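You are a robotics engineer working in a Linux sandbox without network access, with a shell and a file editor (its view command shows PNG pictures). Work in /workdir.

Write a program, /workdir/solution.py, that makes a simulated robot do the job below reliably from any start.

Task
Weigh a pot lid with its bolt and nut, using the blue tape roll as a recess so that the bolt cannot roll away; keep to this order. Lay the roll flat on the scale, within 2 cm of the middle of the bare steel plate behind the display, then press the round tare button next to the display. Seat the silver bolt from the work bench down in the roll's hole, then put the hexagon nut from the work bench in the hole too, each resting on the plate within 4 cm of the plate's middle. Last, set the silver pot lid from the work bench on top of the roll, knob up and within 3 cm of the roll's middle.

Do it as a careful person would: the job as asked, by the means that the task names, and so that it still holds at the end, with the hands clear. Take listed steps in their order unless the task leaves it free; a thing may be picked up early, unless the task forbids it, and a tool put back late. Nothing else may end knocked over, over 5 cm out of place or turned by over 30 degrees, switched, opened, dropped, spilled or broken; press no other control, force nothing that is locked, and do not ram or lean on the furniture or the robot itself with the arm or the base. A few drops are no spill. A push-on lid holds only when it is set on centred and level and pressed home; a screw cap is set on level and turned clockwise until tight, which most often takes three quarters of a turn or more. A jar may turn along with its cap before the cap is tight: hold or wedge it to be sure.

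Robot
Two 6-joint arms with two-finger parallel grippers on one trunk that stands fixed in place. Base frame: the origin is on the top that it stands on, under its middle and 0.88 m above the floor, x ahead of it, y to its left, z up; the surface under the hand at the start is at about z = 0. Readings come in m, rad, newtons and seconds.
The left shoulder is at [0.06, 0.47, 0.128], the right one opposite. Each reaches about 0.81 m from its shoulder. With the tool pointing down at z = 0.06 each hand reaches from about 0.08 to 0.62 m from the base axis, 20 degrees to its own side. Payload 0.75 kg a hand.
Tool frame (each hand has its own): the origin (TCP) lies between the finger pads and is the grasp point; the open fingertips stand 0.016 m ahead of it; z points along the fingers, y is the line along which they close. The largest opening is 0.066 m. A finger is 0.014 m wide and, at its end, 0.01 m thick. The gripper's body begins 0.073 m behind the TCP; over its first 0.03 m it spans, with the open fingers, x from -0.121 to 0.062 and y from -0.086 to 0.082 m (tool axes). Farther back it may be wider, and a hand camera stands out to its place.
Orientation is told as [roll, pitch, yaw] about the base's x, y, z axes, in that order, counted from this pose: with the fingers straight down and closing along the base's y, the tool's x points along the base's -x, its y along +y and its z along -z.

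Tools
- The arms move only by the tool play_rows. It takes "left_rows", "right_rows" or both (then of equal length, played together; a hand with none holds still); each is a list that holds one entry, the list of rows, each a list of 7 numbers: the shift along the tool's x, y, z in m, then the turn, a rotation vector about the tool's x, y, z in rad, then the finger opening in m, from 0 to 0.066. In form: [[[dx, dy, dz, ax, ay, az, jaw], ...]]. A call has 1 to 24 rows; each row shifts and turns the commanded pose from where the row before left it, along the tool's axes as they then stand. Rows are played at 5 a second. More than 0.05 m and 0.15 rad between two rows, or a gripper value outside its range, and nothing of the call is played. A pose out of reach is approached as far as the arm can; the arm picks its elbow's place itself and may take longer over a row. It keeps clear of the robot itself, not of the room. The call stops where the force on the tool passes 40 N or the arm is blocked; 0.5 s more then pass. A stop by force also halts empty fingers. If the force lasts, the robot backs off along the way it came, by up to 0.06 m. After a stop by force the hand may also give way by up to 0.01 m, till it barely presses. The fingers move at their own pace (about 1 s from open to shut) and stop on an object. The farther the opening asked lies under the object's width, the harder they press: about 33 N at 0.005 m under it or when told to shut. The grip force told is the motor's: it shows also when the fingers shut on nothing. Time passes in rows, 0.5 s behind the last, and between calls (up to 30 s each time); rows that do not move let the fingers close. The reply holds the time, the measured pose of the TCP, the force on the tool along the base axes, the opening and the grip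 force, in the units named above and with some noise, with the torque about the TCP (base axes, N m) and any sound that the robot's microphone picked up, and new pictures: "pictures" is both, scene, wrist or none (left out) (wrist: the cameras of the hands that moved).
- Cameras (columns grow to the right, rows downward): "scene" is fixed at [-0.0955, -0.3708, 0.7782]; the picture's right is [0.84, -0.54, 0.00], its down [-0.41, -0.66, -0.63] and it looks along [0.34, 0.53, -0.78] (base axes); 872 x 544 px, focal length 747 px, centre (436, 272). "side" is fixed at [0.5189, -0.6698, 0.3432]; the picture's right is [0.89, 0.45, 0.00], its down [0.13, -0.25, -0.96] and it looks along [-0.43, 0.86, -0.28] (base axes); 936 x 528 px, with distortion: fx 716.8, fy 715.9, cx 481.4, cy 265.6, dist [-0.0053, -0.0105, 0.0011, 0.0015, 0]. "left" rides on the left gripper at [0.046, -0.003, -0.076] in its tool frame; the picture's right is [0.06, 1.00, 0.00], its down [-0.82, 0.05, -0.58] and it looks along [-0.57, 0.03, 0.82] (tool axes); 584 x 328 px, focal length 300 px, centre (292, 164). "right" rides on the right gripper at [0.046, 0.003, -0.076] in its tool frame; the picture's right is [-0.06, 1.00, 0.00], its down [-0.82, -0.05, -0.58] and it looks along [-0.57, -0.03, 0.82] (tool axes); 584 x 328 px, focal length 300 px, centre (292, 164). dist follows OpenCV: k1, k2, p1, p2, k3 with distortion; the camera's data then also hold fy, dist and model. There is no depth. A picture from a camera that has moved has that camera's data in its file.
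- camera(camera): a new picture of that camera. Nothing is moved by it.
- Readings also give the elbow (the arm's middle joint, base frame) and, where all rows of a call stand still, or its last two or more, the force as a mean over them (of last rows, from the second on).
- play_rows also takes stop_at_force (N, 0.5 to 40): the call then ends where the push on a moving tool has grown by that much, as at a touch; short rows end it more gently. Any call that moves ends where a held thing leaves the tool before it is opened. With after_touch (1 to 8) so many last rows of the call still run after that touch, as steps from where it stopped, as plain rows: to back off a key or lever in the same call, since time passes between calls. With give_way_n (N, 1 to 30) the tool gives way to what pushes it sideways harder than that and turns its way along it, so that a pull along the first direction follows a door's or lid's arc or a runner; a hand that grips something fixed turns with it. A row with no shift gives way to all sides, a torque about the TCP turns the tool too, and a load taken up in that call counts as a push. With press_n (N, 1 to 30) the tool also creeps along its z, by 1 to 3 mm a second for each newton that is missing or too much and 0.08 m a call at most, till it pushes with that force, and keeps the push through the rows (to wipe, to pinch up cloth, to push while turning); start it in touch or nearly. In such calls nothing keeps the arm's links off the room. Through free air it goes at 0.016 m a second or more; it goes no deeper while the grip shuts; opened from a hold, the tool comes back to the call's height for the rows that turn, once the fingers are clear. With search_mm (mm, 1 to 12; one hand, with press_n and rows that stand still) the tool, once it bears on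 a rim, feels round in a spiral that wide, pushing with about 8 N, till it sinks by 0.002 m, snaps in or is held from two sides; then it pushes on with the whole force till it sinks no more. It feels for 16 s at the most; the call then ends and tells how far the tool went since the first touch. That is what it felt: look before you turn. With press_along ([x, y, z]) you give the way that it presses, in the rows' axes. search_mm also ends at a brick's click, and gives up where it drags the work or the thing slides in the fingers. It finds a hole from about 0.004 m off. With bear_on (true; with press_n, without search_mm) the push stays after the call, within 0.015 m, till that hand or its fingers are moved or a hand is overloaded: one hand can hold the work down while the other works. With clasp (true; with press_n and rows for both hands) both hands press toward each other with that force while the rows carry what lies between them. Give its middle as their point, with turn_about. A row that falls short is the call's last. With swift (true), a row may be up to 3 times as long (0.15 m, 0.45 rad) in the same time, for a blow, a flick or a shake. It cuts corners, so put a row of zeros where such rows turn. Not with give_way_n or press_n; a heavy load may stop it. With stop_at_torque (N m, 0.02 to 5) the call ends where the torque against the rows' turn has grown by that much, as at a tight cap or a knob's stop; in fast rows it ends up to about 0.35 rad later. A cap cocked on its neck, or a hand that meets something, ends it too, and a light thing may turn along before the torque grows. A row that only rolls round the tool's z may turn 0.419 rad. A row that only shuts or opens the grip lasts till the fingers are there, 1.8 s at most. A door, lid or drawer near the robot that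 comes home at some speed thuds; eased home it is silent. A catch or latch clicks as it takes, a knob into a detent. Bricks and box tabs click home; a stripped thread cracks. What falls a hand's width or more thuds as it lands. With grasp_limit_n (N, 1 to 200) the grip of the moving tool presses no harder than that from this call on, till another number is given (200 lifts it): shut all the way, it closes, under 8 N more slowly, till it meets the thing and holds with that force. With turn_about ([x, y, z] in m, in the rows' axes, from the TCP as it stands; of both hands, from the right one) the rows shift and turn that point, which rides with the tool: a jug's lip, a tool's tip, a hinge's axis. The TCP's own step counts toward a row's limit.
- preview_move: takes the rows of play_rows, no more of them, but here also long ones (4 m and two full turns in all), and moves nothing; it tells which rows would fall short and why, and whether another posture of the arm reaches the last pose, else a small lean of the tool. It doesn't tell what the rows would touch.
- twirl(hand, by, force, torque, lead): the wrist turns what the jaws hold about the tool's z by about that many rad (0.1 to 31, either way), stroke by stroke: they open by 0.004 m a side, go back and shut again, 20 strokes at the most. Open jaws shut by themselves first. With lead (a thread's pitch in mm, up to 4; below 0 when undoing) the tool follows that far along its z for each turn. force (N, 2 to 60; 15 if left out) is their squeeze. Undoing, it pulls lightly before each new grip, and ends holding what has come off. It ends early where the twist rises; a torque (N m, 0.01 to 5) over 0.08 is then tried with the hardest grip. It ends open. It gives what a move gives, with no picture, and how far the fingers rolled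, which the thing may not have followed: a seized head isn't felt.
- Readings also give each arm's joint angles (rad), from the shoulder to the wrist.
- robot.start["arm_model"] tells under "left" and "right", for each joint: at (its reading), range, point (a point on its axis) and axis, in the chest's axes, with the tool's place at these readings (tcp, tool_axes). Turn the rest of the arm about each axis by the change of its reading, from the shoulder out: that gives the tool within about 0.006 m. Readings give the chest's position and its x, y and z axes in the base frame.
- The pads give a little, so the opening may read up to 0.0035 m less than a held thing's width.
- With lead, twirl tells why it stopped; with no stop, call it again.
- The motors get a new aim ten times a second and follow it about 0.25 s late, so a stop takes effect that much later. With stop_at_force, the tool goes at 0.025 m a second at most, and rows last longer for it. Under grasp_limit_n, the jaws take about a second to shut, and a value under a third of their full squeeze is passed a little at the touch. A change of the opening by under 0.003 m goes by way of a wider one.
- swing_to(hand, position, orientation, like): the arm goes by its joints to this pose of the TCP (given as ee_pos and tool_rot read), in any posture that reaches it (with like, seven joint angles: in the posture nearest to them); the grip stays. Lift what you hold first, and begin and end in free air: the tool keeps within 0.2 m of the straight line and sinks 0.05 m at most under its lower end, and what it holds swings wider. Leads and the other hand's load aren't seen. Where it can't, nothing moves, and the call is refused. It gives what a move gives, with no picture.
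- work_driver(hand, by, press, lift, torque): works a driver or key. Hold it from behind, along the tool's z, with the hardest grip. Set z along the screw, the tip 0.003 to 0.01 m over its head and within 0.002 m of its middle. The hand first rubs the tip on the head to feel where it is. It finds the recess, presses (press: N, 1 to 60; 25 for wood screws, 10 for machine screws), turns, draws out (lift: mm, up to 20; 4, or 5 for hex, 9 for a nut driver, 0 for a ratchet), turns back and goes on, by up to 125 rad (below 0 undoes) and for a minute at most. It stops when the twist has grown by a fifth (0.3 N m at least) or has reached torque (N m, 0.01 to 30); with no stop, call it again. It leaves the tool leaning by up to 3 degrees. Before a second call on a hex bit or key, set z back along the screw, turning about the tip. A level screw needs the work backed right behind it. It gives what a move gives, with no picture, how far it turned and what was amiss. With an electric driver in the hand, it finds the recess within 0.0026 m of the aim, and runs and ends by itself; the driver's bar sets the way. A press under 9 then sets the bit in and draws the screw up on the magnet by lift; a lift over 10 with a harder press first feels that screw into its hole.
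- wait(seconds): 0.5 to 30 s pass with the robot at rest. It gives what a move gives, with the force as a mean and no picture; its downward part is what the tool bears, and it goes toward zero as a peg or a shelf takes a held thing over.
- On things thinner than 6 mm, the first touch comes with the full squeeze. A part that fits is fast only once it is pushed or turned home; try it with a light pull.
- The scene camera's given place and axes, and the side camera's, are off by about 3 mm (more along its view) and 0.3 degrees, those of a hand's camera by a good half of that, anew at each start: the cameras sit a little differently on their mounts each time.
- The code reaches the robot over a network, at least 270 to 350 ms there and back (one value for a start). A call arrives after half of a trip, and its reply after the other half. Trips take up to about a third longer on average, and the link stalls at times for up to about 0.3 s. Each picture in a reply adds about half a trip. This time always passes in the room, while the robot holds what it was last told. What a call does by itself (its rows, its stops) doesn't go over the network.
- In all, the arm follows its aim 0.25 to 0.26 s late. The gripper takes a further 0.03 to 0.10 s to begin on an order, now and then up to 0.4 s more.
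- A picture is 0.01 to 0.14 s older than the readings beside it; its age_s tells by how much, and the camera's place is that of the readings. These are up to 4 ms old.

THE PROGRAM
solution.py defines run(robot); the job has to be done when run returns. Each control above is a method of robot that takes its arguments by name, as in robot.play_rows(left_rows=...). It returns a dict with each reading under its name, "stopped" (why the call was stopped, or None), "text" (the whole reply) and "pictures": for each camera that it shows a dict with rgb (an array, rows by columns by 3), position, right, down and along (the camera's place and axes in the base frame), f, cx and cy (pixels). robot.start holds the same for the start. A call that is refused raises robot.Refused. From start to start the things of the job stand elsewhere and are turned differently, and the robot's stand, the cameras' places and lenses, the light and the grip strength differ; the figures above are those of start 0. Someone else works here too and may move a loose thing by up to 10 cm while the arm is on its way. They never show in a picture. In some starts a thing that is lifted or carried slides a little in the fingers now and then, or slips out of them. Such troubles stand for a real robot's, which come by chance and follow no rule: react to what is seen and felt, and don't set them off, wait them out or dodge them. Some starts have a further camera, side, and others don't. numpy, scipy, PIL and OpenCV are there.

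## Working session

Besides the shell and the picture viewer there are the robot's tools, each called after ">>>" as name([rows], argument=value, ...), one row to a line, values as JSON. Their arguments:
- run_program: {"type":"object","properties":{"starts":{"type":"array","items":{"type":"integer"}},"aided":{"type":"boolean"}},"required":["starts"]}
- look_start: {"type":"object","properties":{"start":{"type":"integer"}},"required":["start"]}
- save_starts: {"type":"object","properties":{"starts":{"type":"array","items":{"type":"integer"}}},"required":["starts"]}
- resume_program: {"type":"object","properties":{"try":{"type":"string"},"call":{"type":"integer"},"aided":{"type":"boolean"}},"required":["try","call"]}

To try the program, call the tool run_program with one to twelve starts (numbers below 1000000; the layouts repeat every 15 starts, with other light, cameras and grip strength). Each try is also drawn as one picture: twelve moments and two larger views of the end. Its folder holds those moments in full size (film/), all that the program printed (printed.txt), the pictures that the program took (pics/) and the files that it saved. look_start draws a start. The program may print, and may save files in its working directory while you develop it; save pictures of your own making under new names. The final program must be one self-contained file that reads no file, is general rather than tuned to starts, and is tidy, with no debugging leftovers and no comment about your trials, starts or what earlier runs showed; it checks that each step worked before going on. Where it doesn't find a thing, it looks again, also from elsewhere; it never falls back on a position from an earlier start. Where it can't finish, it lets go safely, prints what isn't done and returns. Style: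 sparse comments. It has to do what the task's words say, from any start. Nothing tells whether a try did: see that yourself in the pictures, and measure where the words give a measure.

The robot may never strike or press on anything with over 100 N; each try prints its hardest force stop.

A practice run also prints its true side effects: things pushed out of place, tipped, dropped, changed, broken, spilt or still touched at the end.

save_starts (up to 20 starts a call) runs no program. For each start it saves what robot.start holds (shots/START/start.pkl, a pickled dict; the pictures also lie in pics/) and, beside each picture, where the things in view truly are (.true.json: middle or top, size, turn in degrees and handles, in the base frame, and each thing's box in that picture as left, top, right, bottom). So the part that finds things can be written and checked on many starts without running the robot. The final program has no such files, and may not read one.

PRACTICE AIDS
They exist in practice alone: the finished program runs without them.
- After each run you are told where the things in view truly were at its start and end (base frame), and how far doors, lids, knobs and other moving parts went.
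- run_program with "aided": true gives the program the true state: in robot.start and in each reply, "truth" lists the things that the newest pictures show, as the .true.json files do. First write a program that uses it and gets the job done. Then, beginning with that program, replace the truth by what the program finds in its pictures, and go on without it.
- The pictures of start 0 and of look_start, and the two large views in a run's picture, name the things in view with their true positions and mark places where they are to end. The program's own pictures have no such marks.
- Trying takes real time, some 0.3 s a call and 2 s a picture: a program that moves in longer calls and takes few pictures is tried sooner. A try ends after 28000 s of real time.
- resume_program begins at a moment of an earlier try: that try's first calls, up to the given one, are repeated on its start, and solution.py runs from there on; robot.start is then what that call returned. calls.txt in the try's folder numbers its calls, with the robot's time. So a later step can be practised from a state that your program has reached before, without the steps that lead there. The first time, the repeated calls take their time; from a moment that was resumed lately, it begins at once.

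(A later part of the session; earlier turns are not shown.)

```bash
cd /workdir && ls && ls src backup && cmp solution.py backup/solution_v2.py && echo same && wc -l solution.py src/*.py && cat build.sh && diff -r src backup/src_v2
```

```text
backup
build.sh
dev
pics
runs
shots
solution.py
src
start0
backup:
solution_v1.py
solution_v2.py
src_v1
src_v2

src:
a_head.py
b_things.py
c_see.py
d_kin.py
e_arm.py
f_bench.py
g_job.py
same
  1358 solution.py
   137 src/a_head.py
   227 src/b_things.py
   182 src/c_see.py
    92 src/d_kin.py
   188 src/e_arm.py
   240 src/f_bench.py
   294 src/g_job.py
  2718 total
#!/bin/bash
# build.sh [trace|moves]: concatenates src into solution.py
cd /workdir; cat src/[a-z]_*.py > solution.py
if [ -n "$1" ]; then echo "_MOVES = $([ $1 = moves ] && echo True || echo False)" >> solution.py; cat dev/trace.py >> solution.py; fi
python3 -c "import ast;ast.parse(open('solution.py').read())" && wc -l solution.py
diff -r src/b_things.py backup/src_v2/b_things.py
145c145
<     pinches = aside([Pinch(0.004 * UP, 0.0, 0.008), Pinch(0.002 * UP, np.pi / 2, 0.018, 1.5)], 0.0035)
---
>     pinches = aside([Pinch(0.004 * UP, 0.0, 0.008)], 0.0035)
227c227
<           "bolt": [BOLT, *(Bolt(pitch) for pitch in np.radians([-60, -46, -35, -26, -18, 23, 35])), BoltOnHead()]}
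---
>           "bolt": [BOLT, *(Bolt(pitch) for pitch in np.radians([-60, -46, -33, -21, 23, 35])), BoltOnHead()]}
diff -r src/f_bench.py backup/src_v2/f_bench.py
54c54
<         if thing in (BOLT, *SHAPES["nut"]) and ROLL in self.places:
---
>         if thing in (BOLT, NUT) and ROLL in self.places:
71,72c71
<         sunk = points - 0.06 * UP
<         return self.room(thing, sunk, floor), self.room(thing, sunk, floor - 0.008) * (floor > 0)
---
>         return self.room(thing, points - UP, floor), self.room(thing, points - UP, floor - 0.008) * (floor > 0)
85,86c84
<             body, floor = apply(pose, thing.body), pose[2, 3]
<             room, plan = self.room(thing, body, floor).min(), self.footing(thing, body, floor)[0].min()
---
>             room, plan = (self.room(thing, apply(pose, thing.body) - drop, pose[2, 3]).min() for drop in (0, UP))
```

```bash
cd /workdir && ./build.sh && python3 dev/lint.py; awk 'length>120' solution.py | wc -l; sed -n 1,370p solution.py
```

```text
1360 solution.py
unused local aside shifts
unused local edges eye
unused local marks points
unused local likeness view
unused local likeness pose
unused local judge floor
unused local candidates score
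unused local finger_points jaw
unused local finger_points side
unused local finger_points margin
unused local finger_points end
unused local rows_between jaw
unused local room thing
unused local room floor
unused local survey thing
unused local costs jaw
unused local costs heights
unused local goals spot
unused local holds lift
['CV_32F', 'GaussianBlur', 'INTER_CUBIC', 'INTER_LINEAR', 'INTER_NEAREST', 'Refused', 'Sobel', 'T', 'TM_CCORR', '__name__', '_replace', 'abs', 'add', 'all', 'any', 'append', 'arange', 'arccos', 'arctan2', 'argmax', 'argmin', 'argsort', 'array', 'array_split', 'as_euler', 'as_matrix', 'as_rotvec', 'asarray', 'ascontiguousarray', 'astype', 'c_', 'camera', 'cholesky', 'clear', 'clip', 'concatenate', 'convexHull', 'cos', 'cross', 'cumsum', 'diag', 'diff', 'dstack', 'einsum', 'erode', 'exp', 'fillConvexPoly', 'flatnonzero', 'float32', 'from_euler', 'from_matrix', 'from_rotvec', 'full', 'full_like', 'get', 'hstack', 'hypot', 'inf', 'insert', 'int32', 'inv', 'items', 'join', 'linalg', 'linspace', 'log', 'matchTemplate', 'max', 'maximum', 'mean', 'median', 'medianBlur', 'meshgrid', 'min', 'minimum', 'moveaxis', 'negative', 'norm', 'ones', 'ones_like', 'percentile', 'pi', 'play_rows', 'polyval', 'pop', 'prod', 'ptp', 'r_', 'radians', 'remap', 'reshape', 'rint', 'round', 'searchsorted', 'setdefault', 'sign', 'sin', 'sqrt', 'stack', 'sum', 'svd', 'swing_to', 'tolist', 'uint8', 'unravel_index', 'update', 'vstack', 'where', 'zeros', 'zeros_like']
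0
"""Weigh a pot lid with its bolt and nut, with a tape roll as a recess.

Things are found by fitting their outlines to the pictures. Each arm first learns its
joint offsets from views of the scale, so that its camera and fingers agree with the room.
Poses are 4 x 4 matrices in the base frame; a thing's origin is the middle of its underside.
"""
from collections import Counter, namedtuple
from contextlib import suppress
from copy import copy
from functools import partial
from itertools import product
from operator import attrgetter, itemgetter

import cv2
import numpy as np
from scipy.optimize import least_squares
from scipy.spatial.transform import Rotation

UP = np.array([0.0, 0.0, 1.0])
DOWN = np.diag([-1.0, 1.0, -1.0])
BENCH = (0.03, 0.45, -0.56, 0.56)  # the working area: x from and to, y from and to
WIDE, TIP = 0.066, 0.016  # the largest opening, and how far the fingertips stand ahead of the TCP


class Mishap(Exception):
    """A step went wrong and can be tried again."""


class Trouble(Exception):
    """The job cannot go on."""


# ---------------------------------------------------------------- geometry

def rot(vector):
    return Rotation.from_rotvec(vector).as_matrix()


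def rotvec(matrix):
    return Rotation.from_matrix(matrix).as_rotvec()


def frame(position, axes=np.eye(3)):
    pose = np.eye(4)
    pose[:3, :3], pose[:3, 3] = axes, position
    return pose


def level(position, yaw=0.0):
    return frame(position, rot(UP * yaw))


def hand_pose(tip, yaw=0.0, lean=0.0):
    """The tool's pose with the fingertips at tip, pointing down and leaning ahead."""
    axes = rot(UP * yaw) @ rot([0, -lean, 0]) @ DOWN
    return frame(tip - TIP * axes[:, 2], axes)


def apply(pose, points):
    return np.asarray(points) @ pose[:3, :3].T + pose[:3, 3]


def apply_each(poses, points):
    return np.einsum("nij,mj->nmi", poses[:, :3, :3], points) + poses[:, None, :3, 3]


def inverse(pose):
    return frame(-pose[:3, :3].T @ pose[:3, 3], pose[:3, :3].T)


def nudged(pose, twist):
    return frame(pose[:3, 3] + twist[:3], rot(twist[3:]) @ pose[:3, :3])


def twist_between(a, b):
    return np.r_[b[:3, 3] - a[:3, 3], rotvec(b[:3, :3] @ a[:3, :3].T)]


def raised(pose, height):
    return frame(pose[:3, 3] + UP * height, pose[:3, :3])


def yaw_of(pose):
    return np.arctan2(pose[1, 0], pose[0, 0])


def tilt_of(pose):
    return np.arccos(np.clip(pose[2, 2], -1, 1))


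def square(position, half):
    return position[0] - half, position[0] + half, position[1] - half, position[1] + half


def apart(a, b):
    return np.linalg.norm(a[:2, 3] - b[:2, 3])


def heading(yaw):
    return np.array([np.cos(yaw), np.sin(yaw), 0.0])


def wrap(angle, period=2 * np.pi):
    return (angle + period / 2) % period - period / 2


def ramp(value, low, high):
    return float(np.clip((value - low) / (high - low), 0, 1))


def arc(radius, z, count, start=0.0, end=2 * np.pi, centre=(0.0, 0.0)):
    a = np.linspace(start, end, count + 1)
    return np.c_[centre[0] + radius * np.cos(a), centre[1] + radius * np.sin(a), np.full(len(a), z)]


def along(line, step):
    """Rows of point and direction, spread over a polyline."""
    line = np.asarray(line, float)
    run = np.r_[0, np.cumsum(np.linalg.norm(np.diff(line, axis=0), axis=1))]
    count = max(1, round(run[-1] / step))
    at = (np.arange(count) + 0.5) * run[-1] / count
    piece = np.searchsorted(run, at) - 1
    way = (line[piece + 1] - line[piece]) / (run[piece + 1] - run[piece])[:, None]
    return np.c_[line[piece] + way * (at - run[piece])[:, None], way]


def circle(radius, z, count, centre=(0.0, 0.0)):
    points = arc(radius, z, count, centre=centre)[:-1]
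    return np.c_[points, np.cross(UP, points - [*centre, z]) / radius]


def silhouette(points, eye, step):
    """The outline of a small convex body as seen from the eye."""
    across = np.linalg.svd((eye - points.mean(0))[None])[2][1:]
    hull = cv2.convexHull(np.float32(points @ across.T * 1000), returnPoints=False)[:, 0]
    return along(points[np.r_[hull, hull[0]]], step)



# ---------------------------------------------------------------- the things

# Where the fingertips go, the hand's turn, the thing's width there, and how awkward it is.
Pinch = namedtuple("Pinch", "tip turn width cost", defaults=[0.0])
ROUND = np.radians(np.arange(0, 360, 15))


def aside(pinches, *shifts):
    """The pinches, also set off to either side to keep the fingers clear of a wall."""
    return [pinch._replace(tip=pinch.tip + shift * heading(pinch.turn), cost=pinch.cost + 400 * abs(shift))
            for pinch in pinches for shift in (0.0, *shifts, *np.negative(shifts))]


def silver(colours):
    if not len(colours):
        return 0.0
    return 1 - ramp(np.median((colours.max(1) + 10) / (colours.min(1) + 10)), 1.35, 1.7)


class Thing:
    """The model of a thing in one posture.

    outline: edges to fit; layers: level edges to search for, on a grid and at these turns;
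    body, around: where its colour is judged; sure: the merit that a match needs; distance: to look from;
    blocks: its solid parts (x, half length, half width, rounding, top); berth: its middle's least gap to others;
    slack: the fingers' play on each side; alike: turns that make no difference; odd: an unusual posture.
    """

    small = odd = propped = False
    turns, alike, topple = [0.0], ROUND, np.eye(4)
    grain, hole, berth = 0.0, -1.0, -0.04
    jitters = [level(point) for point in [0, *arc(0.004, 0, 6)[:-1]]]

    def gap(self, pose, points, floor=0.0):
        """The distance of each point from the parts that stand over the floor."""
        x, y, z = np.moveaxis(apply(inverse(pose), points), -1, 0)
        gap = np.ones_like(x)
        for middle, length, width, rounding, top in self.blocks:
            if pose[2, 3] + top > floor + 0.005:
                a, b = np.abs(x - middle) - length, np.abs(y) - width
                plan = np.hypot(np.maximum(a, 0), np.maximum(b, 0)) + np.minimum(np.maximum(a, b), 0)
                gap = np.minimum(gap, np.max([plan - rounding, self.hole - plan, z - top], axis=0))
        return gap

    def edges(self, eye):
        return self.outline

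    def variants(self, pose):
        """The poses that look much alike."""
        return [pose]

    def marks(self, points):
        """The parts of the outline that have to be seen."""
        return []

    def likeness(self, view, pose):
        body, around = view.colours(apply(pose, self.body)), view.colours(apply(pose, self.around))
        return self.judge(body, around, pose[2, 3]) if min(len(body), len(around)) >= 4 else 0.0

    def judge(self, body, around, floor):
        grey = around.mean(1)
        ground = np.median(grey)
        unrest = np.percentile(np.abs(grey - ground), 65) + 0.06 * ground + 1
        contrast = ramp((np.percentile(body.mean(1), 40) - ground) / unrest, 0.5, 5)
        # Only on the dark bench must a steel part be lighter than its ground.
        return silver(body) * (0.7 + 0.3 * contrast if floor > 0.012 else contrast)


class Scale(Thing):
    name, height, size = "scale", 0.018, 0.14
    grid, turns, distance, sure = 0.0025, np.radians(np.arange(0, 360, 4)), 0.33, 0.5
    plate = np.array([0.018, 0.0, height])
    button = np.array([-0.0857, -0.055, 0.021])
    display = np.array([-0.0857, 0.0, height])
    corners = [arc(0.02, 0.017, 6, k * np.pi / 2, (k + 1) * np.pi / 2, (x * 0.0895, y * 0.0645))
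               for k, (x, y) in enumerate([(1, 1), (-1, 1), (-1, -1), (1, -1)])]
    window = display + [[x * 0.012, y * 0.03, 0] for x, y in [(1, 1), (-1, 1), (-1, -1), (1, -1), (1, 1)]]
    outline = np.vstack([along(np.vstack(corners + [corners[0][:1]]), 0.007), along(window, 0.003),
                         circle(0.009, 0.019, 16, button[:2])])
    layers = [(height, outline)]
    blocks = [(0, 0.09, 0.065, 0.02, height)]

    def variants(self, pose):
        return [pose, pose @ level(0, np.pi)]

    def likeness(self, view, pose):
        return 1.0


class Roll(Thing):
    name, height, size = "roll", 0.025, 0.06
    grid, distance, sure, slack = 0.0015, 0.23, 0.55, 0.01
    outer, core, hole = 0.056, 0.0412, 0.0378
    top = np.vstack([circle(outer, height, 64), circle(core, height, 48), circle(hole, height, 32)])
    layers = [(height, top[:112])]
    body, around = arc(0.049, height, 48), arc(0.0395, height, 48)
    blocks = [(0, 0, 0, outer, height)]
    pinches = [Pinch(0.047 * heading(turn) + 0.005 * UP, turn + np.pi / 2, 0.0175) for turn in ROUND]

    def edges(self, eye):
        foot = circle(self.outer, 0.0, 48)
        return np.vstack([self.top, foot[foot[:, :2] @ eye[:2] > 2 * self.outer ** 2]])

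    def judge(self, body, around, floor):
        blue, core = (np.log((colours[:, 2] + 5) / (colours[:, 0] + 5)) for colours in (body, around))
        return ramp(np.percentile(blue, 60) - np.percentile(core, 40), 0.1, 0.5)


class Lid(Thing):
    name, height, size = "lid", 0.062, 0.092
    grid, distance, sure, slack = 0.002, 0.26, 0.5, 0.014
    radius, knob, hollow = 0.0875, 0.019, 0.016
    layers = [(0.0035, circle(radius, 0.0035, 80)), (0.0145, circle(0.0695, 0.0145, 48)),
              (0.056, circle(knob, 0.056, 24))]
    outline = np.vstack([edges for _, edges in layers] + [circle(0.015, 0.0605, 16)])
    body = np.vstack([arc(0.079, 0.006, 40), arc(0.05, 0.018, 40)])
    blocks = [(0, 0, 0, radius, 0.012), (0, 0, 0, 0.072, 0.03), (0, 0, 0, knob, height)]
    pinches = [Pinch(0.04 * UP, turn, 0.038) for turn in ROUND[:12]]

    def likeness(self, view, pose):
        return silver(view.colours(apply(pose, self.body)))


class Nut(Thing):
    name, height, size, small = "nut", 0.008, 0.012, True
    grid, distance, sure, slack, berth = 0.0007, 0.2, 0.58, 0.008, 0.003
    turns, alike = np.radians(np.arange(0, 60, 10)), ROUND[::4]
    jitters = [level(point) for point in [0, *arc(0.0025, 0, 6)[:-1]]]
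    outline = np.vstack([along(arc(0.0098, 0.0073, 6), 0.0019), circle(0.0042, height, 14)])
    layers = [(height, outline)]
    body, around = arc(0.0066, height, 18), np.vstack([arc(0.014, 0.005, 18), arc(0.018, 0.005, 18)])
    blocks, hull = [(0, 0, 0, 0.0095, height)], arc(0.0095, 0.004, 6)
    pinches = aside([Pinch(0.002 * UP, turn, 0.016, 8 * abs(wrap(turn, np.pi / 3))) for turn in ROUND[:12]], 0.0035)


class NutOnEdge(Nut):
    height, odd = 0.016, True
    turns, alike = np.radians(np.arange(0, 180, 12)), [0.0, np.pi]
    hull = np.vstack([arc(0.0093, y, 6)[:, [0, 2, 1]] for y in (-0.0038, 0.0038)]) + 0.008 * UP
    crest = along(hull[[1, 2, 9, 8, 1]], 0.0015)
    layers = [(height, crest), (0.01, silhouette(hull, UP, 0.0015))]
    body = np.array(list(product([-0.003, 0, 0.003], [-0.002, 0, 0.002], [height])))
    pinches = aside([Pinch(0.004 * UP, 0.0, 0.008), Pinch(0.002 * UP, np.pi / 2, 0.018, 1.5)], 0.0035)

    def edges(self, eye):
        return np.vstack([silhouette(self.hull, eye, 0.0015), self.crest])


class Bolt(Thing):
    """It lies along x with its head behind; at a steeper pitch, one end is propped up."""

    name, height, size, small = "bolt", 0.017, 0.034, True
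    grid, distance, sure, slack, berth, grain = 0.001, 0.2, 0.48, 0.01, -0.002, 0.0013
    turns, alike = np.radians(np.arange(0, 360, 9)), [0.0, np.pi]
    jitters = [level([x, y, 0], turn) for x, y, turn in product((-0.002, 0.002), (-0.002, 0, 0.002), (-0.05, 0.05))]
    head = np.vstack([arc(0.0096, x, 6)[:, [2, 0, 1]] for x in (-0.028, -0.022)])
    shank = np.vstack([arc(0.0037, x, 16)[:, [2, 0, 1]] for x in (-0.022, 0.028)])
    neck = along([[-0.0215, -0.003, 0.0042], [-0.0215, 0.003, 0.0042]], 0.002)
    flanks = np.array([[x, side * y, 0.001] for x in np.linspace(0.019, 0.03, 5)
                       for y in np.linspace(0.0065, 0.011, 4) for side in (-1, 1)])
    back = np.array(list(product(np.linspace(-0.016, 0.024, 15), np.linspace(-0.003, 0.003, 5), [0.002])))
    blocks = [(0, 0.024, 0, 0.005, 0.013), (-0.025, 0.003, 0.009, 0.001, height)]

    def __init__(self, pitch=0.066):
        self.odd = self.propped = abs(pitch) > 0.1
        rise, run = 0.028 * np.sin(pitch), np.cos(pitch)
        self.axis = frame(UP * max(0.005 * run + rise, 0.0085 * run - rise), rot([0, pitch, 0]))
        self.body = apply(self.axis, np.linspace(-0.026, 0.026, 27)[:, None] * [1, 0, 0])
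        ends = np.vstack([arc(0.014, 0, 10, -np.pi / 2, np.pi / 2, (0.022, 0)),
                          arc(0.016, 0, 10, np.pi / 2, 1.5 * np.pi, (-0.024, 0))])
        self.around = np.vstack([apply(self.axis, ends)] + [self.body[::3] + [0, y, 0] for y in (0.012, -0.012)])
        self.hull = apply(self.axis, np.vstack([self.head, self.shank[::4]]))
        self.pinches = [Pinch(apply(self.axis, [x, 0, 0]) - 0.005 * UP, 0.0, 0.0095, 100 * abs(x + 0.003))
                        for x in (-0.003, -0.011, 0.007, 0.016)]
        if not self.propped:
            self.pinches += aside([Pinch(0.002 * UP, np.pi / 2, 0.057, 1.0)], 0.003, 0.006)
        edges = self.edges(UP * 10)
        parts = np.array_split(edges[edges[:, 2].argsort()], 3 if self.propped else 1)
        self.layers = [(part[:, 2].mean() + 0.001, part) for part in parts]

    def edges(self, eye):
        eye = apply(inverse(self.axis), eye)
        head, shank = silhouette(self.head, eye, 0.0016), silhouette(self.shank, eye, 0.0024)
        joined = (head[:, 0] > -0.025) & (np.abs(head[:, 1]) < 0.006) & (np.abs(head[:, 3]) < 0.7)
        edges = np.vstack([head[~joined], shank[shank[:, 0] > -0.018], self.neck])
        return np.c_[apply(self.axis, edges[:, :3]), edges[:, 3:] @ self.axis[:3, :3].T]

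    def variants(self, pose):
        return [pose] if self.propped else [pose, pose @ level([0.004, 0, 0], np.pi)]

    def marks(self, points):
        return [apply(inverse(self.axis), points)[:, 0] < -0.0205]

    def likeness(self, view, pose):
        axis = pose @ self.axis
        head, tip = (view.unrest(apply(axis, self.flanks * [end, 1, 1])) for end in (-1, 1))
        wrong_way = 0.0 if self.propped else ramp(tip / head, 1.1, 1.5)
        gleam = np.percentile(np.r_[0, view.colours(apply(axis, self.back)).mean(1)], 90) / view.white
        return super().likeness(view, pose) * ramp(gleam, 0.15, 0.6) * (1 - 0.3 * wrong_way)


class BoltOnHead(Thing):
    name, height, size, small, odd = "bolt", 0.057, 0.012, True, True
    grid, distance, sure, slack, berth = 0.001, 0.2, 0.48, 0.01, 0.005
    turns, jitters, topple = Nut.turns, Nut.jitters, frame(0.005 * UP, rot([0, 0.55, 0]))
    head = np.vstack([arc(0.0096, z, 6) for z in (0.001, 0.006)])
    shank = np.vstack([arc(0.0046, z, 16) for z in (0.006, height)])
    tip = circle(0.0042, height, 14)
    layers = [(0.005, along(arc(0.0096, 0.005, 6), 0.0019)), (height, tip)]
    body, around = arc(0.007, 0.006, 18), Nut.around
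    blocks, hull = [(0, 0, 0, 0.0096, height)], head
    pinches = [Pinch(0.036 * UP, turn, 0.0095) for turn in ROUND[:12]]

    def edges(self, eye):
        shank = silhouette(self.shank, eye, 0.003)
        return np.vstack([silhouette(self.head, eye, 0.0016), shank[shank[:, 2] > 0.01], self.tip])

    def marks(self, points):
        return [points[:, 2] < 0.008, points[:, 2] > 0.054]


SCALE, ROLL, LID, NUT, BOLT = Scale(), Roll(), Lid(), Nut(), Bolt()
# The postures in which each thing may come to lie.
SHAPES = {"scale": [SCALE], "roll": [ROLL], "lid": [LID], "nut": [NUT, NutOnEdge()],
          "bolt": [BOLT, *(Bolt(pitch) for pitch in np.radians([-60, -46, -35, -26, -18, 23, 35])), BoltOnHead()]}

# ---------------------------------------------------------------- seeing

Match = namedtuple("Match", "thing pose merit score likeness information")
merit = attrgetter("merit")
FAINT = 0.018  # the relative gradient at which an edge counts half
```

```bash
cd /workdir && cat src/c_see.py src/d_kin.py src/e_arm.py
```

```text
# ---------------------------------------------------------------- seeing

Match = namedtuple("Match", "thing pose merit score likeness information")
merit = attrgetter("merit")
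FAINT = 0.018  # the relative gradient at which an edge counts half


def edge_field(rgb, valid, coarse=1.0):
    """Per pixel: the doubled-angle direction of the colour gradient, and its squared strength."""
    image = cv2.GaussianBlur(rgb.astype(np.float32), (0, 0), 0.8 * coarse)
    light = cv2.GaussianBlur(image.mean(2), (0, 0), 4 * coarse) + 25
    gx, gy = (cv2.Sobel(image, cv2.CV_32F, *d) * coarse / (8 * light[..., None]) for d in ((1, 0), (0, 1)))
    xx, yy, xy = (gx * gx).mean(2), (gy * gy).mean(2), (gx * gy).mean(2)
    return np.dstack([xx - yy, 2 * xy, xx + yy]) * valid[..., None].astype(np.float32)


def highlights(rgb):
    """How far each pixel is lighter than the ground about it, from 0 to 1."""
    grey = rgb.min(2)
    return np.clip((np.log((grey + 10.0) / (cv2.medianBlur(grey, 41) + 10.0)) - 0.1) / 0.5, 0, 1).astype(np.float32)


def sample(image, pixels, method=cv2.INTER_LINEAR):
    pixels = (pixels - 0.5).astype(np.float32)
    return cv2.remap(image, pixels[..., 0], pixels[..., 1], method)


def stencil(thing, edges, turn, pad, bright):
    """The cues that a thing gives on its grid, at one turn."""
    def cells(points):
        return tuple((np.rint((points @ rot(UP * turn).T)[:, 1::-1] / thing.grid).astype(int) + pad).T)

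    cues = np.zeros((2 * pad + 1, 2 * pad + 1, 3 if bright else 2), np.float32)
    angle = 2 * (np.arctan2(edges[:, 3], -edges[:, 4]) + turn)
    np.add.at(cues[..., :2], cells(edges[:, :3]), np.c_[np.cos(angle), np.sin(angle)])
    if bright:
        np.add.at(cues[..., 2], cells(thing.body), 0.6 * len(edges) / len(thing.body))
        np.add.at(cues[..., 2], cells(thing.around), -0.9 * len(edges) / len(thing.around))
    return cues


class View:
    """A picture with its camera's pose."""

    def __init__(self, picture, pose=None):
        self.rgb = np.ascontiguousarray(picture["rgb"])
        self.pose = camera_pose(picture) if pose is None else pose
        self.focal = np.array([picture["f"], picture.get("fy", picture["f"])])
        self.centre = np.array([picture["cx"], picture["cy"]])
        self.dist, self.white = picture.get("dist"), np.percentile(self.rgb.mean(2), 99.9) + 1
        self.valid = np.zeros(self.rgb.shape[:2], np.uint8)
        self.valid[2:-2, 2:-2] = 1
        self.fields = {}

    def without(self, *bodies):
        """The same view, blind where these convex bodies stand."""
        view = copy(self)
        view.valid, view.fields = self.valid.copy(), {}
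        for points in bodies:
            ahead = points[(points - self.pose[:3, 3]) @ self.pose[:3, 2] > 0.005]
            cv2.fillConvexPoly(view.valid, cv2.convexHull(np.int32(self.project(ahead))), 0)
        return view

    def project(self, points):
        local = (points - self.pose[:3, 3]) @ self.pose[:3, :3]
        x, y = np.moveaxis(local[..., :2] / np.maximum(local[..., 2:], 1e-3), -1, 0)
        if self.dist is not None:
            k1, k2, p1, p2, k3 = self.dist
            r2 = x * x + y * y
            k = 1 + np.polyval([k3, k2, k1, 0], np.minimum(r2, 1))
            x, y = x * k + 2 * p1 * x * y + p2 * (r2 + 2 * x * x), y * k + p1 * (r2 + 2 * y * y) + 2 * p2 * x * y
        return np.clip(np.stack([x, y], -1) * self.focal + self.centre, -5000, 5000)

    def shows(self, points):
        return sample(self.valid, self.project(points)[None], cv2.INTER_NEAREST)[0] > 0

    def colours(self, points):
        return sample(self.rgb, self.project(points)[None])[0][self.shows(points)].astype(float)

    def field(self, coarse):
        if coarse not in self.fields:
            self.fields[coarse] = edge_field(self.rgb, self.valid, coarse)
        return self.fields[coarse]

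    def unrest(self, points):
        """The mean strength of the edges at these points."""
        return np.sqrt(sample(self.field(1.0), self.project(points)[None])[0, :, 2]).mean() + 0.003

    def cues(self, points, bright):
        """The edges, and the highlights if asked for, on a level grid of points."""
        pixels = self.project(points)
        image = sample(self.rgb, pixels, cv2.INTER_CUBIC)
        valid = cv2.erode(sample(self.valid, pixels, cv2.INTER_NEAREST), np.ones((3, 3)))
        field = edge_field(image, valid)
        field = cv2.GaussianBlur(field[..., :2] / (field[..., 2:] + (3 * FAINT) ** 2), (0, 0), 0.8)
        return np.dstack([field, highlights(image) * valid]) if bright else field

    def candidates(self, thing, area, floor=0.0, count=4, turns=None, allowed=None):
        """The level poses in an area where the thing's outline matches best."""
        turns, bright = thing.turns if turns is None else turns, thing.small and floor == 0
        step, pad = thing.grid, int((thing.size + 0.009) / thing.grid) + 1
        xs, ys = (np.arange(lo - pad * step, hi + (pad + 1) * step, step) for lo, hi in (area[:2], area[2:]))
        x, y = np.meshgrid(xs, ys)
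        places = np.dstack([x, y, np.full_like(x, floor)])[pad:-pad, pad:-pad]
        possible = allowed(places) if allowed else True
        if not np.any(possible):
            return []
        scores = np.zeros((len(turns), *places.shape[:2]), np.float32)
        for z, edges in thing.layers:
            field = self.cues(np.dstack([x, y, np.full_like(x, floor + z)]), bright)
            for score, turn in zip(scores, turns):
                score += cv2.matchTemplate(field, stencil(thing, edges, turn, pad, bright), cv2.TM_CCORR)
        best, found = scores.max(0) * possible, []
        while len(found) < count and best.max() > 0:
            row, column = np.unravel_index(best.argmax(), best.shape)
            found.append(level(places[row, column], turns[scores[:, row, column].argmax()]))
            cv2.circle(best, (int(column), int(row)), 6, 0, -1)
        return found

    def measure(self, thing, pose, reach, coarse):
        """For each outline point in view: how it moves with the pose, and the nearest edge's offset and strength."""
        edges = thing.edges(apply(inverse(pose), self.pose[:3, 3]))
        points = apply(pose, edges[:, :3])
        shown = self.shows(points)
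        if shown.sum() < 8:
            return None
        points, ways = points[shown], edges[shown, 3:] @ pose[:3, :3].T
        pixels = self.project(points)
        slope = (self.project(points[:, None] + 1e-4 * np.eye(3)) - pixels[:, None]) / 1e-4
        normal = np.einsum("ni,nij->nj", ways, slope)[:, ::-1] * [1, -1]
        normal /= np.linalg.norm(normal, axis=1, keepdims=True) + 1e-9
        shift = np.einsum("nij,nj->ni", slope, normal) / coarse
        steps = np.arange(-reach - 0.5, reach + 0.6, 0.5)
        probes = pixels[:, None] + coarse * normal[:, None] * steps[:, None]
        field = sample(self.field(coarse), probes, cv2.INTER_CUBIC)
        u, v = normal.T[..., None]
        aligned = field[..., 0] * (u * u - v * v) + field[..., 1] * 2 * u * v
        profile = np.sqrt(np.maximum(2 * aligned - field[..., 2], 0))
        before, here, after = profile[:, :-2], profile[:, 1:-1], profile[:, 2:]
        peaks = np.where((here >= before) & (here > after), here, 0)
        pick = np.arange(len(points)), (np.sqrt(peaks) * np.exp(-0.7 * (steps[1:-1] / reach) ** 2)).argmax(1)
        bend = np.minimum(before[pick] - 2 * here[pick] + after[pick], -1e-9)
        offset = steps[1:-1][pick[1]] + np.clip(0.25 * (before[pick] - after[pick]) / bend, -0.25, 0.25)
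        strength = peaks[pick] ** 2 / (peaks[pick] ** 2 + FAINT ** 2)
        return np.c_[shift, np.cross(points - pose[:3, 3], shift)], offset, strength, edges[shown, :3], shown.mean()

    def fit(self, thing, pose, spread, reach=4):
        """Pulls the outline onto the picture's edges; spread is the doubt in pose (shifts, then turns)."""
        prior, twist = np.diag(np.asarray(spread, float) ** -2), np.zeros(6)
        coarse = max(1.0, round(2 * thing.grain * self.focal[0] / np.linalg.norm((pose - self.pose)[:3, 3])) / 2)
        for span in np.maximum(np.round(reach * np.array([1, 1, 0.7, 0.5, 0.3, 0, 0])), 2):
            found = self.measure(thing, nudged(pose, twist), span, coarse)
            if found is None:
                return Match(thing, pose, 0.0, 0.0, 0.0, None)
            slope, offset, strength, points, seen = found
            change = np.zeros(6)
            for width in span * np.array([0.8, 0.5, 0.3]):
                weight = strength / (1 + ((offset - slope @ change) / width) ** 2) ** 2
                information = slope.T @ (slope * weight[:, None])
                change = np.linalg.solve(information + prior, slope.T @ (weight * offset) - prior @ twist)
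            twist += change
        agreement = strength * np.exp(-((offset - slope @ change) / 1.3) ** 2)
        marks = [agreement[mark].sum() / max(mark.sum(), 1) for mark in thing.marks(points)]
        score = agreement.mean() * np.prod([0.6 + 0.4 * ramp(mark, 0.25, 0.5) for mark in marks])
        pose = nudged(pose, twist)
        likeness, whole = thing.likeness(self, pose), min(1, (seen / 0.78) ** 2 if thing.small else seen / 0.38)
        return Match(thing, pose, score * (0.3 + 0.7 * likeness) * whole, score, likeness, information)


def camera_pose(picture):
    axes = np.c_[picture["right"], picture["down"], picture["along"]]
    return frame(picture["position"], Rotation.from_matrix(axes).as_matrix())


def finger_points(jaw, side, margin, heights=(0.0, 0.012, 0.024, 0.04, 0.058, 0.07), end=(0.0, 0.0)):
    """Corners of one wedge-shaped finger in the tool frame at some heights over its tip; end is its least size."""
    return np.array([[sx * (max(0.0052 + 0.37 * min(h, 0.064), end[0] / 2) + margin),
                      side * (jaw / 2 + (max(0.0015 + 0.38 * h, end[1]) + margin if outer else -margin)),
                      TIP - h + (margin if h == 0 else 0)]
                     for h in heights for sx in (-1, 1) for outer in (0, 1)])


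# ---------------------------------------------------------------- the arms

JOINTS = [0, 1, 3, 4, 5, 6]  # of the seven readings, the joints that move


class Chain:
    """The kinematics of one arm."""

    def __init__(self, start, hand):
        model, chest = start["arm_model"][hand], np.array(start["chest position"])
        self.home, self.limits, axes, points = (np.array(model[k])[JOINTS] for k in ("at", "range", "axis", "point"))
        self.axes, self.points = axes / np.linalg.norm(axes, axis=1, keepdims=True), points + chest
        self.tool = frame(model["tcp"] + chest, Rotation.from_matrix(np.array(model["tool_axes"]).T).as_matrix())

    def forward(self, angles, slopes=False):
        link, axes, points = np.eye(4), [], []
        for turn, axis, point in zip(rot(self.axes * (angles - self.home)[:, None]), self.axes, self.points):
            axes.append(link[:3, :3] @ axis)
            points.append(apply(link, point))
            link = link @ frame(point - turn @ point, turn)
        pose = link @ self.tool
        return (pose, np.c_[np.cross(axes, pose[:3, 3] - points), axes].T) if slopes else pose

    def solve(self, pose, angles):
        for _ in range(25):
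            now, slope = self.forward(angles, True)
            error = twist_between(now, pose)
            if np.abs(error).max() < 3e-5:
                return angles
            step = np.linalg.solve(slope.T @ slope + 1e-5 * np.eye(6), slope.T @ error)
            angles = np.clip(angles + step * min(1, 0.5 / np.abs(step).max()), *self.limits.T)
        return None


class Calibration:
    """Joint offsets, the camera's seat on the hand and a level shift of the arm, learnt from sightings."""

    SPREAD = np.r_[0.025, 0.012, 0.02, 0.05, 0.04, 0.05, [0.0015] * 3, [0.003] * 3, 0.006, 0.006, 0.01]
    JITTER = np.diag(np.r_[[0.0006] * 3, [0.003] * 3] ** 2)

    def __init__(self, chain, lens):
        self.chain, self.nominal = chain, lens
        self.values, self.sightings = np.zeros(15), {}

    def tool(self, angles, values=None):
        v = self.values if values is None else values
        return level([v[12], v[13], 0], v[14]) @ self.chain.forward(angles + v[:6])

    def lens(self, values=None):
        return nudged(self.nominal, (self.values if values is None else values)[6:12])

    def angles(self, pose, near):
        v = self.values
        angles = self.chain.solve(inverse(level([v[12], v[13], 0], v[14])) @ pose, near + v[:6])
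        return None if angles is None else angles - v[:6]

    def misfit(self, values):
        errors = [weight @ twist_between(scale, self.tool(angles, values) @ self.lens(values) @ seen)
                  for angles, seen, scale, weight in self.sightings.values()]
        return np.concatenate(errors + [values / self.SPREAD])

    def sight(self, angles, view, scale):
        """Fits the scale in one view, afresh, and learns from that; returns the fit's merit."""
        view.pose = self.tool(angles) @ self.lens()
        if self.sightings:
            match = view.fit(SCALE, scale, [0.004] * 3 + [0.02] * 3, 7)
        else:
            turns, spread = yaw_of(scale) + np.radians(np.arange(-10, 11, 2.5)), [0.03, 0.03, 0.015, 0.08, 0.08, 0.1]
            guesses = view.candidates(SCALE, square(scale[:3, 3], 0.05), turns=turns) + [scale]
            rough = [view.fit(SCALE, guess, spread, 8).pose for guess in guesses]
            match = max((view.fit(SCALE, pose, spread, 6) for pose in rough), key=merit)
        if match.merit > SCALE.sure:
            doubt = np.linalg.inv(match.information / 2 + np.eye(6)) + self.JITTER
            weight = np.linalg.cholesky(np.linalg.inv(doubt)).T
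            self.sightings[view] = angles, inverse(view.pose) @ match.pose, scale, weight
            self.values = least_squares(self.misfit, self.values, x_scale=self.SPREAD,
                                        loss="soft_l1", f_scale=2, ftol=1e-3).x
        return match.merit

    def learn(self, shots, scale):
        """Goes twice through the shots (joint angles and view); returns how well the result fits each."""
        for angles, view in shots * 2:
            self.sight(angles, view, scale)
        for angles, view in shots:
            view.pose = self.tool(angles) @ self.lens()
        return [view.fit(SCALE, scale, [0.0003] * 3 + [0.001] * 3, 3).merit for _, view in shots]


def read_pose(reply, hand):
    return frame(reply[hand + "_ee_pos"], Rotation.from_euler("xyz", reply[hand + "_tool_rot"]).as_matrix() @ DOWN)



def rows_between(a, b, jaw):
    shift, turn = (b - a)[:3, 3], rotvec(a[:3, :3].T @ b[:3, :3])
    count = int(max(np.linalg.norm(shift) / 0.045, np.linalg.norm(turn) / 0.14)) + 1
    return [[*(a[:3, :3] @ rot(turn * k / count)).T @ shift / count, *turn / count, jaw] for k in range(count)]


class Arm:
    """Moves one arm along straight lines, with a lead that makes up for sag and joint friction."""

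    # Command minus reading of a joint that turns back, then forth; the shoulder's is per metre of reach.
    LEAD = np.array([[-0.0025, -0.085, -0.013, -0.005, -0.0045, -0.0035],
                     [0.0025, -0.003, 0.004, 0.005, 0.0045, 0.0035]])
    LEEWAY = np.array([0.008, 0.04, 0.02, 0.012, 0.012, 0.012])
    REACH, WRIST, CRUISE = 0.584, 0.2, 0.115

    def __init__(self, robot, hand):
        self.robot, self.hand = robot, hand
        self.chain = Chain(robot.start, hand)
        self.shoulder = self.chain.points[1]
        lens = inverse(read_pose(robot.start, hand)) @ camera_pose(robot.start["pictures"][hand])
        self.model = Calibration(self.chain, lens)
        self.lead, self.way = self.LEAD.copy(), np.zeros(6, int)
        self.jaw, self.held, self.parked, self.adrift = WIDE, 0.0, False, False
        self.command = read_pose(robot.start, hand)
        self.read(robot.start)

    def read(self, reply):
        rough = np.array(reply[self.hand + "_joint angles"])[JOINTS]
        exact = self.chain.solve(read_pose(reply, self.hand), rough)
        self.angles, self.opening = rough if exact is None else exact, reply[self.hand + "_opening"]

    @property
    def pose(self):
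        return self.model.tool(self.angles)

    def bearing(self, position):
        return np.arctan2(position[..., 1] - self.shoulder[1], position[..., 0] - self.shoulder[0])

    def strain(self, poses):
        """How far the wrist is from the shoulder, and how far it is rolled, at each pose."""
        wrist = poses[..., :3, 3] - self.WRIST * poses[..., :3, 2]
        roll = wrap(self.bearing(wrist) - np.arctan2(-poses[..., 1, 0], -poses[..., 0, 0]))
        return np.linalg.norm(wrist - self.shoulder, axis=-1), roll

    def solve(self, pose):
        """The joint angles for a pose, with the elbow bent and the wrist unflipped, or None."""
        sense = self.chain.axes[0, 2]
        seed = np.array([sense * self.bearing(pose[:3, 3]), 0.2, 1.4, 0.0, 1.5, sense * self.strain(pose)[1]])
        angles = self.model.angles(pose, seed)
        if angles is None or angles[2] < 0.4 or abs(angles[3]) > 1.2 or angles[4] < 0.15:
            return None
        return angles if (np.abs(self.chain.limits - angles[:, None]) > 0.06).all() else None

    def gain(self, angles):
        return np.array([1, np.linalg.norm(self.chain.forward(angles)[:2, 3] - self.shoulder[:2]), 1, 1, 1, 1])

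    def order(self, control, **arguments):
        """Calls a control and takes in its reply."""
        try:
            reply = control(**arguments)
        except self.robot.Refused as refusal:
            self.command, self.adrift = self.chain.forward(self.angles), True
            raise Mishap(f"the move was refused ({refusal})") from None
        self.read(reply)
        self.parked = False
        self.adrift |= "out of reach" in reply["text"]
        if reply["stopped"]:
            self.command, self.adrift = read_pose(reply, self.hand), True
        if self.opening < self.held / 2:
            self.held = 0.0
            raise Mishap("it slipped out of the fingers")
        if reply["stopped"]:
            raise Mishap(reply["stopped"])
        return reply

    def play(self, rows, **options):
        for first in range(0, len(rows), 24):
            part = np.array(rows[first:first + 24], float).tolist()
            reply = self.order(self.robot.play_rows, **{self.hand + "_rows": [part]}, **options)
        return reply

    def swing(self, angles):
        """Goes by the joints; this also makes the commanded pose known again when it has gone adrift."""
        goal = self.chain.forward(angles)
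        turn = Rotation.from_matrix(goal[:3, :3] @ DOWN).as_euler("xyz")
        self.order(self.robot.swing_to, hand=self.hand, position=goal[:3, 3].tolist(), orientation=turn.tolist(),
                   like=np.insert(angles, 2, 0).tolist())
        self.command, self.adrift = goal, False

    def rest(self, count=1):
        return [[0.0] * 6 + [self.jaw]] * count

    def move(self, goal, step=0.025, tolerance=0.02):
        """Goes straight to a pose; tells whether it got there."""
        start, end = self.pose, self.solve(goal)
        if end is None:
            raise Mishap("out of reach")
        count = int(max(np.linalg.norm((goal - start)[:3, 3]) / step, np.abs(end - self.angles).max() / 0.11)) + 1
        rows, command, way, mark = [], self.command, self.way, self.angles
        for share in np.arange(1, count + 1) / count:
            near = self.angles + share * (end - self.angles)
            pose = frame((start + share * (goal - start))[:3, 3], self.model.tool(near)[:3, :3])
            angles = self.model.angles(pose, near)
            if angles is None:
                raise Mishap("the way is out of reach")
            turned = np.abs(angles - mark) > 0.0012
            way, mark = np.where(turned, angles > mark, way), np.where(turned, angles, mark)
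            aim = angles + self.lead[way, range(6)] * self.gain(angles)
            rows += rows_between(command, self.chain.forward(aim), self.jaw)
            command = self.chain.forward(aim)
        self.command, self.way = command, way
        self.play(rows + self.rest())
        if self.pose[2, 3] - goal[2, 3] > tolerance or apart(self.pose, goal) > 0.025:
            return False
        self.lead[way, range(6)] = (aim - self.angles) / self.gain(self.angles)
        self.adrift |= (np.abs(self.lead - self.LEAD) > 1.5 * self.LEEWAY).any()
        self.lead = np.clip(self.lead, self.LEAD - self.LEEWAY, self.LEAD + self.LEEWAY)
        return True

    def rise(self, height):
        """Straight up to a height, or as far as the arm reaches."""
        for z in np.arange(height, self.pose[2, 3] + 0.004, -0.008):
            goal = raised(self.pose, z - self.pose[2, 3])
            if self.solve(goal) is not None:
                self.move(goal, 0.015)
                break
        if self.adrift:
            self.swing(self.angles)

    def travel(self, goal, height=CRUISE):
        """Up, across and down."""
        over = goal
        if apart(self.pose, goal) > 0.02 or np.linalg.norm(twist_between(self.pose, goal)[3:]) > 0.3:
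            self.rise(height)
            over = raised(goal, max(height - goal[2, 3], 0))
            while self.solve(over) is None and over[2, 3] > goal[2, 3] + 0.008:
                over = raised(over, -0.008)
        if not all(self.move(pose) for pose in ([over, goal] if over[2, 3] > goal[2, 3] + 0.002 else [goal])):
            raise Mishap("something is in the way")
        if self.adrift:
            self.swing(self.angles)

    def lower(self, goal, heights):
        """Sinks by stages, each making up for the error of the last; tells whether the way was free."""
        heights = [height for height in heights if goal[2, 3] + height < self.pose[2, 3] - 0.005] or heights[-1:]
        return all(self.move(raised(goal, height), 0.007, 0.005 if stage else 0.008)
                   for stage, height in enumerate(heights))

    def touch(self, depth, give):
        """Creeps down by depth at most, till the tool trails its command by give; tells whether it did."""
        start = self.pose[2, 3]
        for drop in np.arange(1, 30) * 0.002:
            before, self.command = self.command, raised(self.command, -0.002)
            self.play(rows_between(before, self.command, self.jaw))
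            sunk = start - self.pose[2, 3]
            if drop - sunk > give or sunk > depth:
                break
        return drop - sunk > give

    def grip(self, jaw):
        self.held, jaw = 0.0, min(jaw, WIDE)
        if abs(jaw - self.jaw) > 0.003:
            self.jaw = jaw
            self.play(self.rest(2))

    def look(self):
        """The hand camera's view, blind to the fingers."""
        picture = self.play(self.rest(), pictures="wrist")["pictures"][self.hand]
        fingers = [apply(self.pose, finger_points(self.opening, side, 0.002)) for side in (-1, 1)]
        return View(picture, self.pose @ self.model.lens()).without(*fingers)

    def viewpoint(self, target, distance, turn=0.0):
        """A pose in reach from which the target shows between the open fingers, or None."""
        sight = self.model.nominal[:3, 3] + distance * np.array([-0.41, 0, 0.91])
        for lean in np.arange(0, 0.65, 0.1):
            axes = hand_pose(target, self.bearing(target) + turn, lean)[:3, :3]
            pose = frame(target - axes @ sight, axes)
            pose = raised(pose, max(self.CRUISE - pose[2, 3], 0))
            if self.strain(pose)[0] < self.REACH and self.solve(pose) is not None:
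                return pose

    def park(self):
        if not self.parked:
            self.rise(0.17)
            self.swing(self.solve(frame(self.shoulder * [1, 0.9, 0] + [0.16, 0, 0.28], DOWN)))
            self.way, self.parked = np.array([0, 0, 1, 0, 0, 0]), True
```

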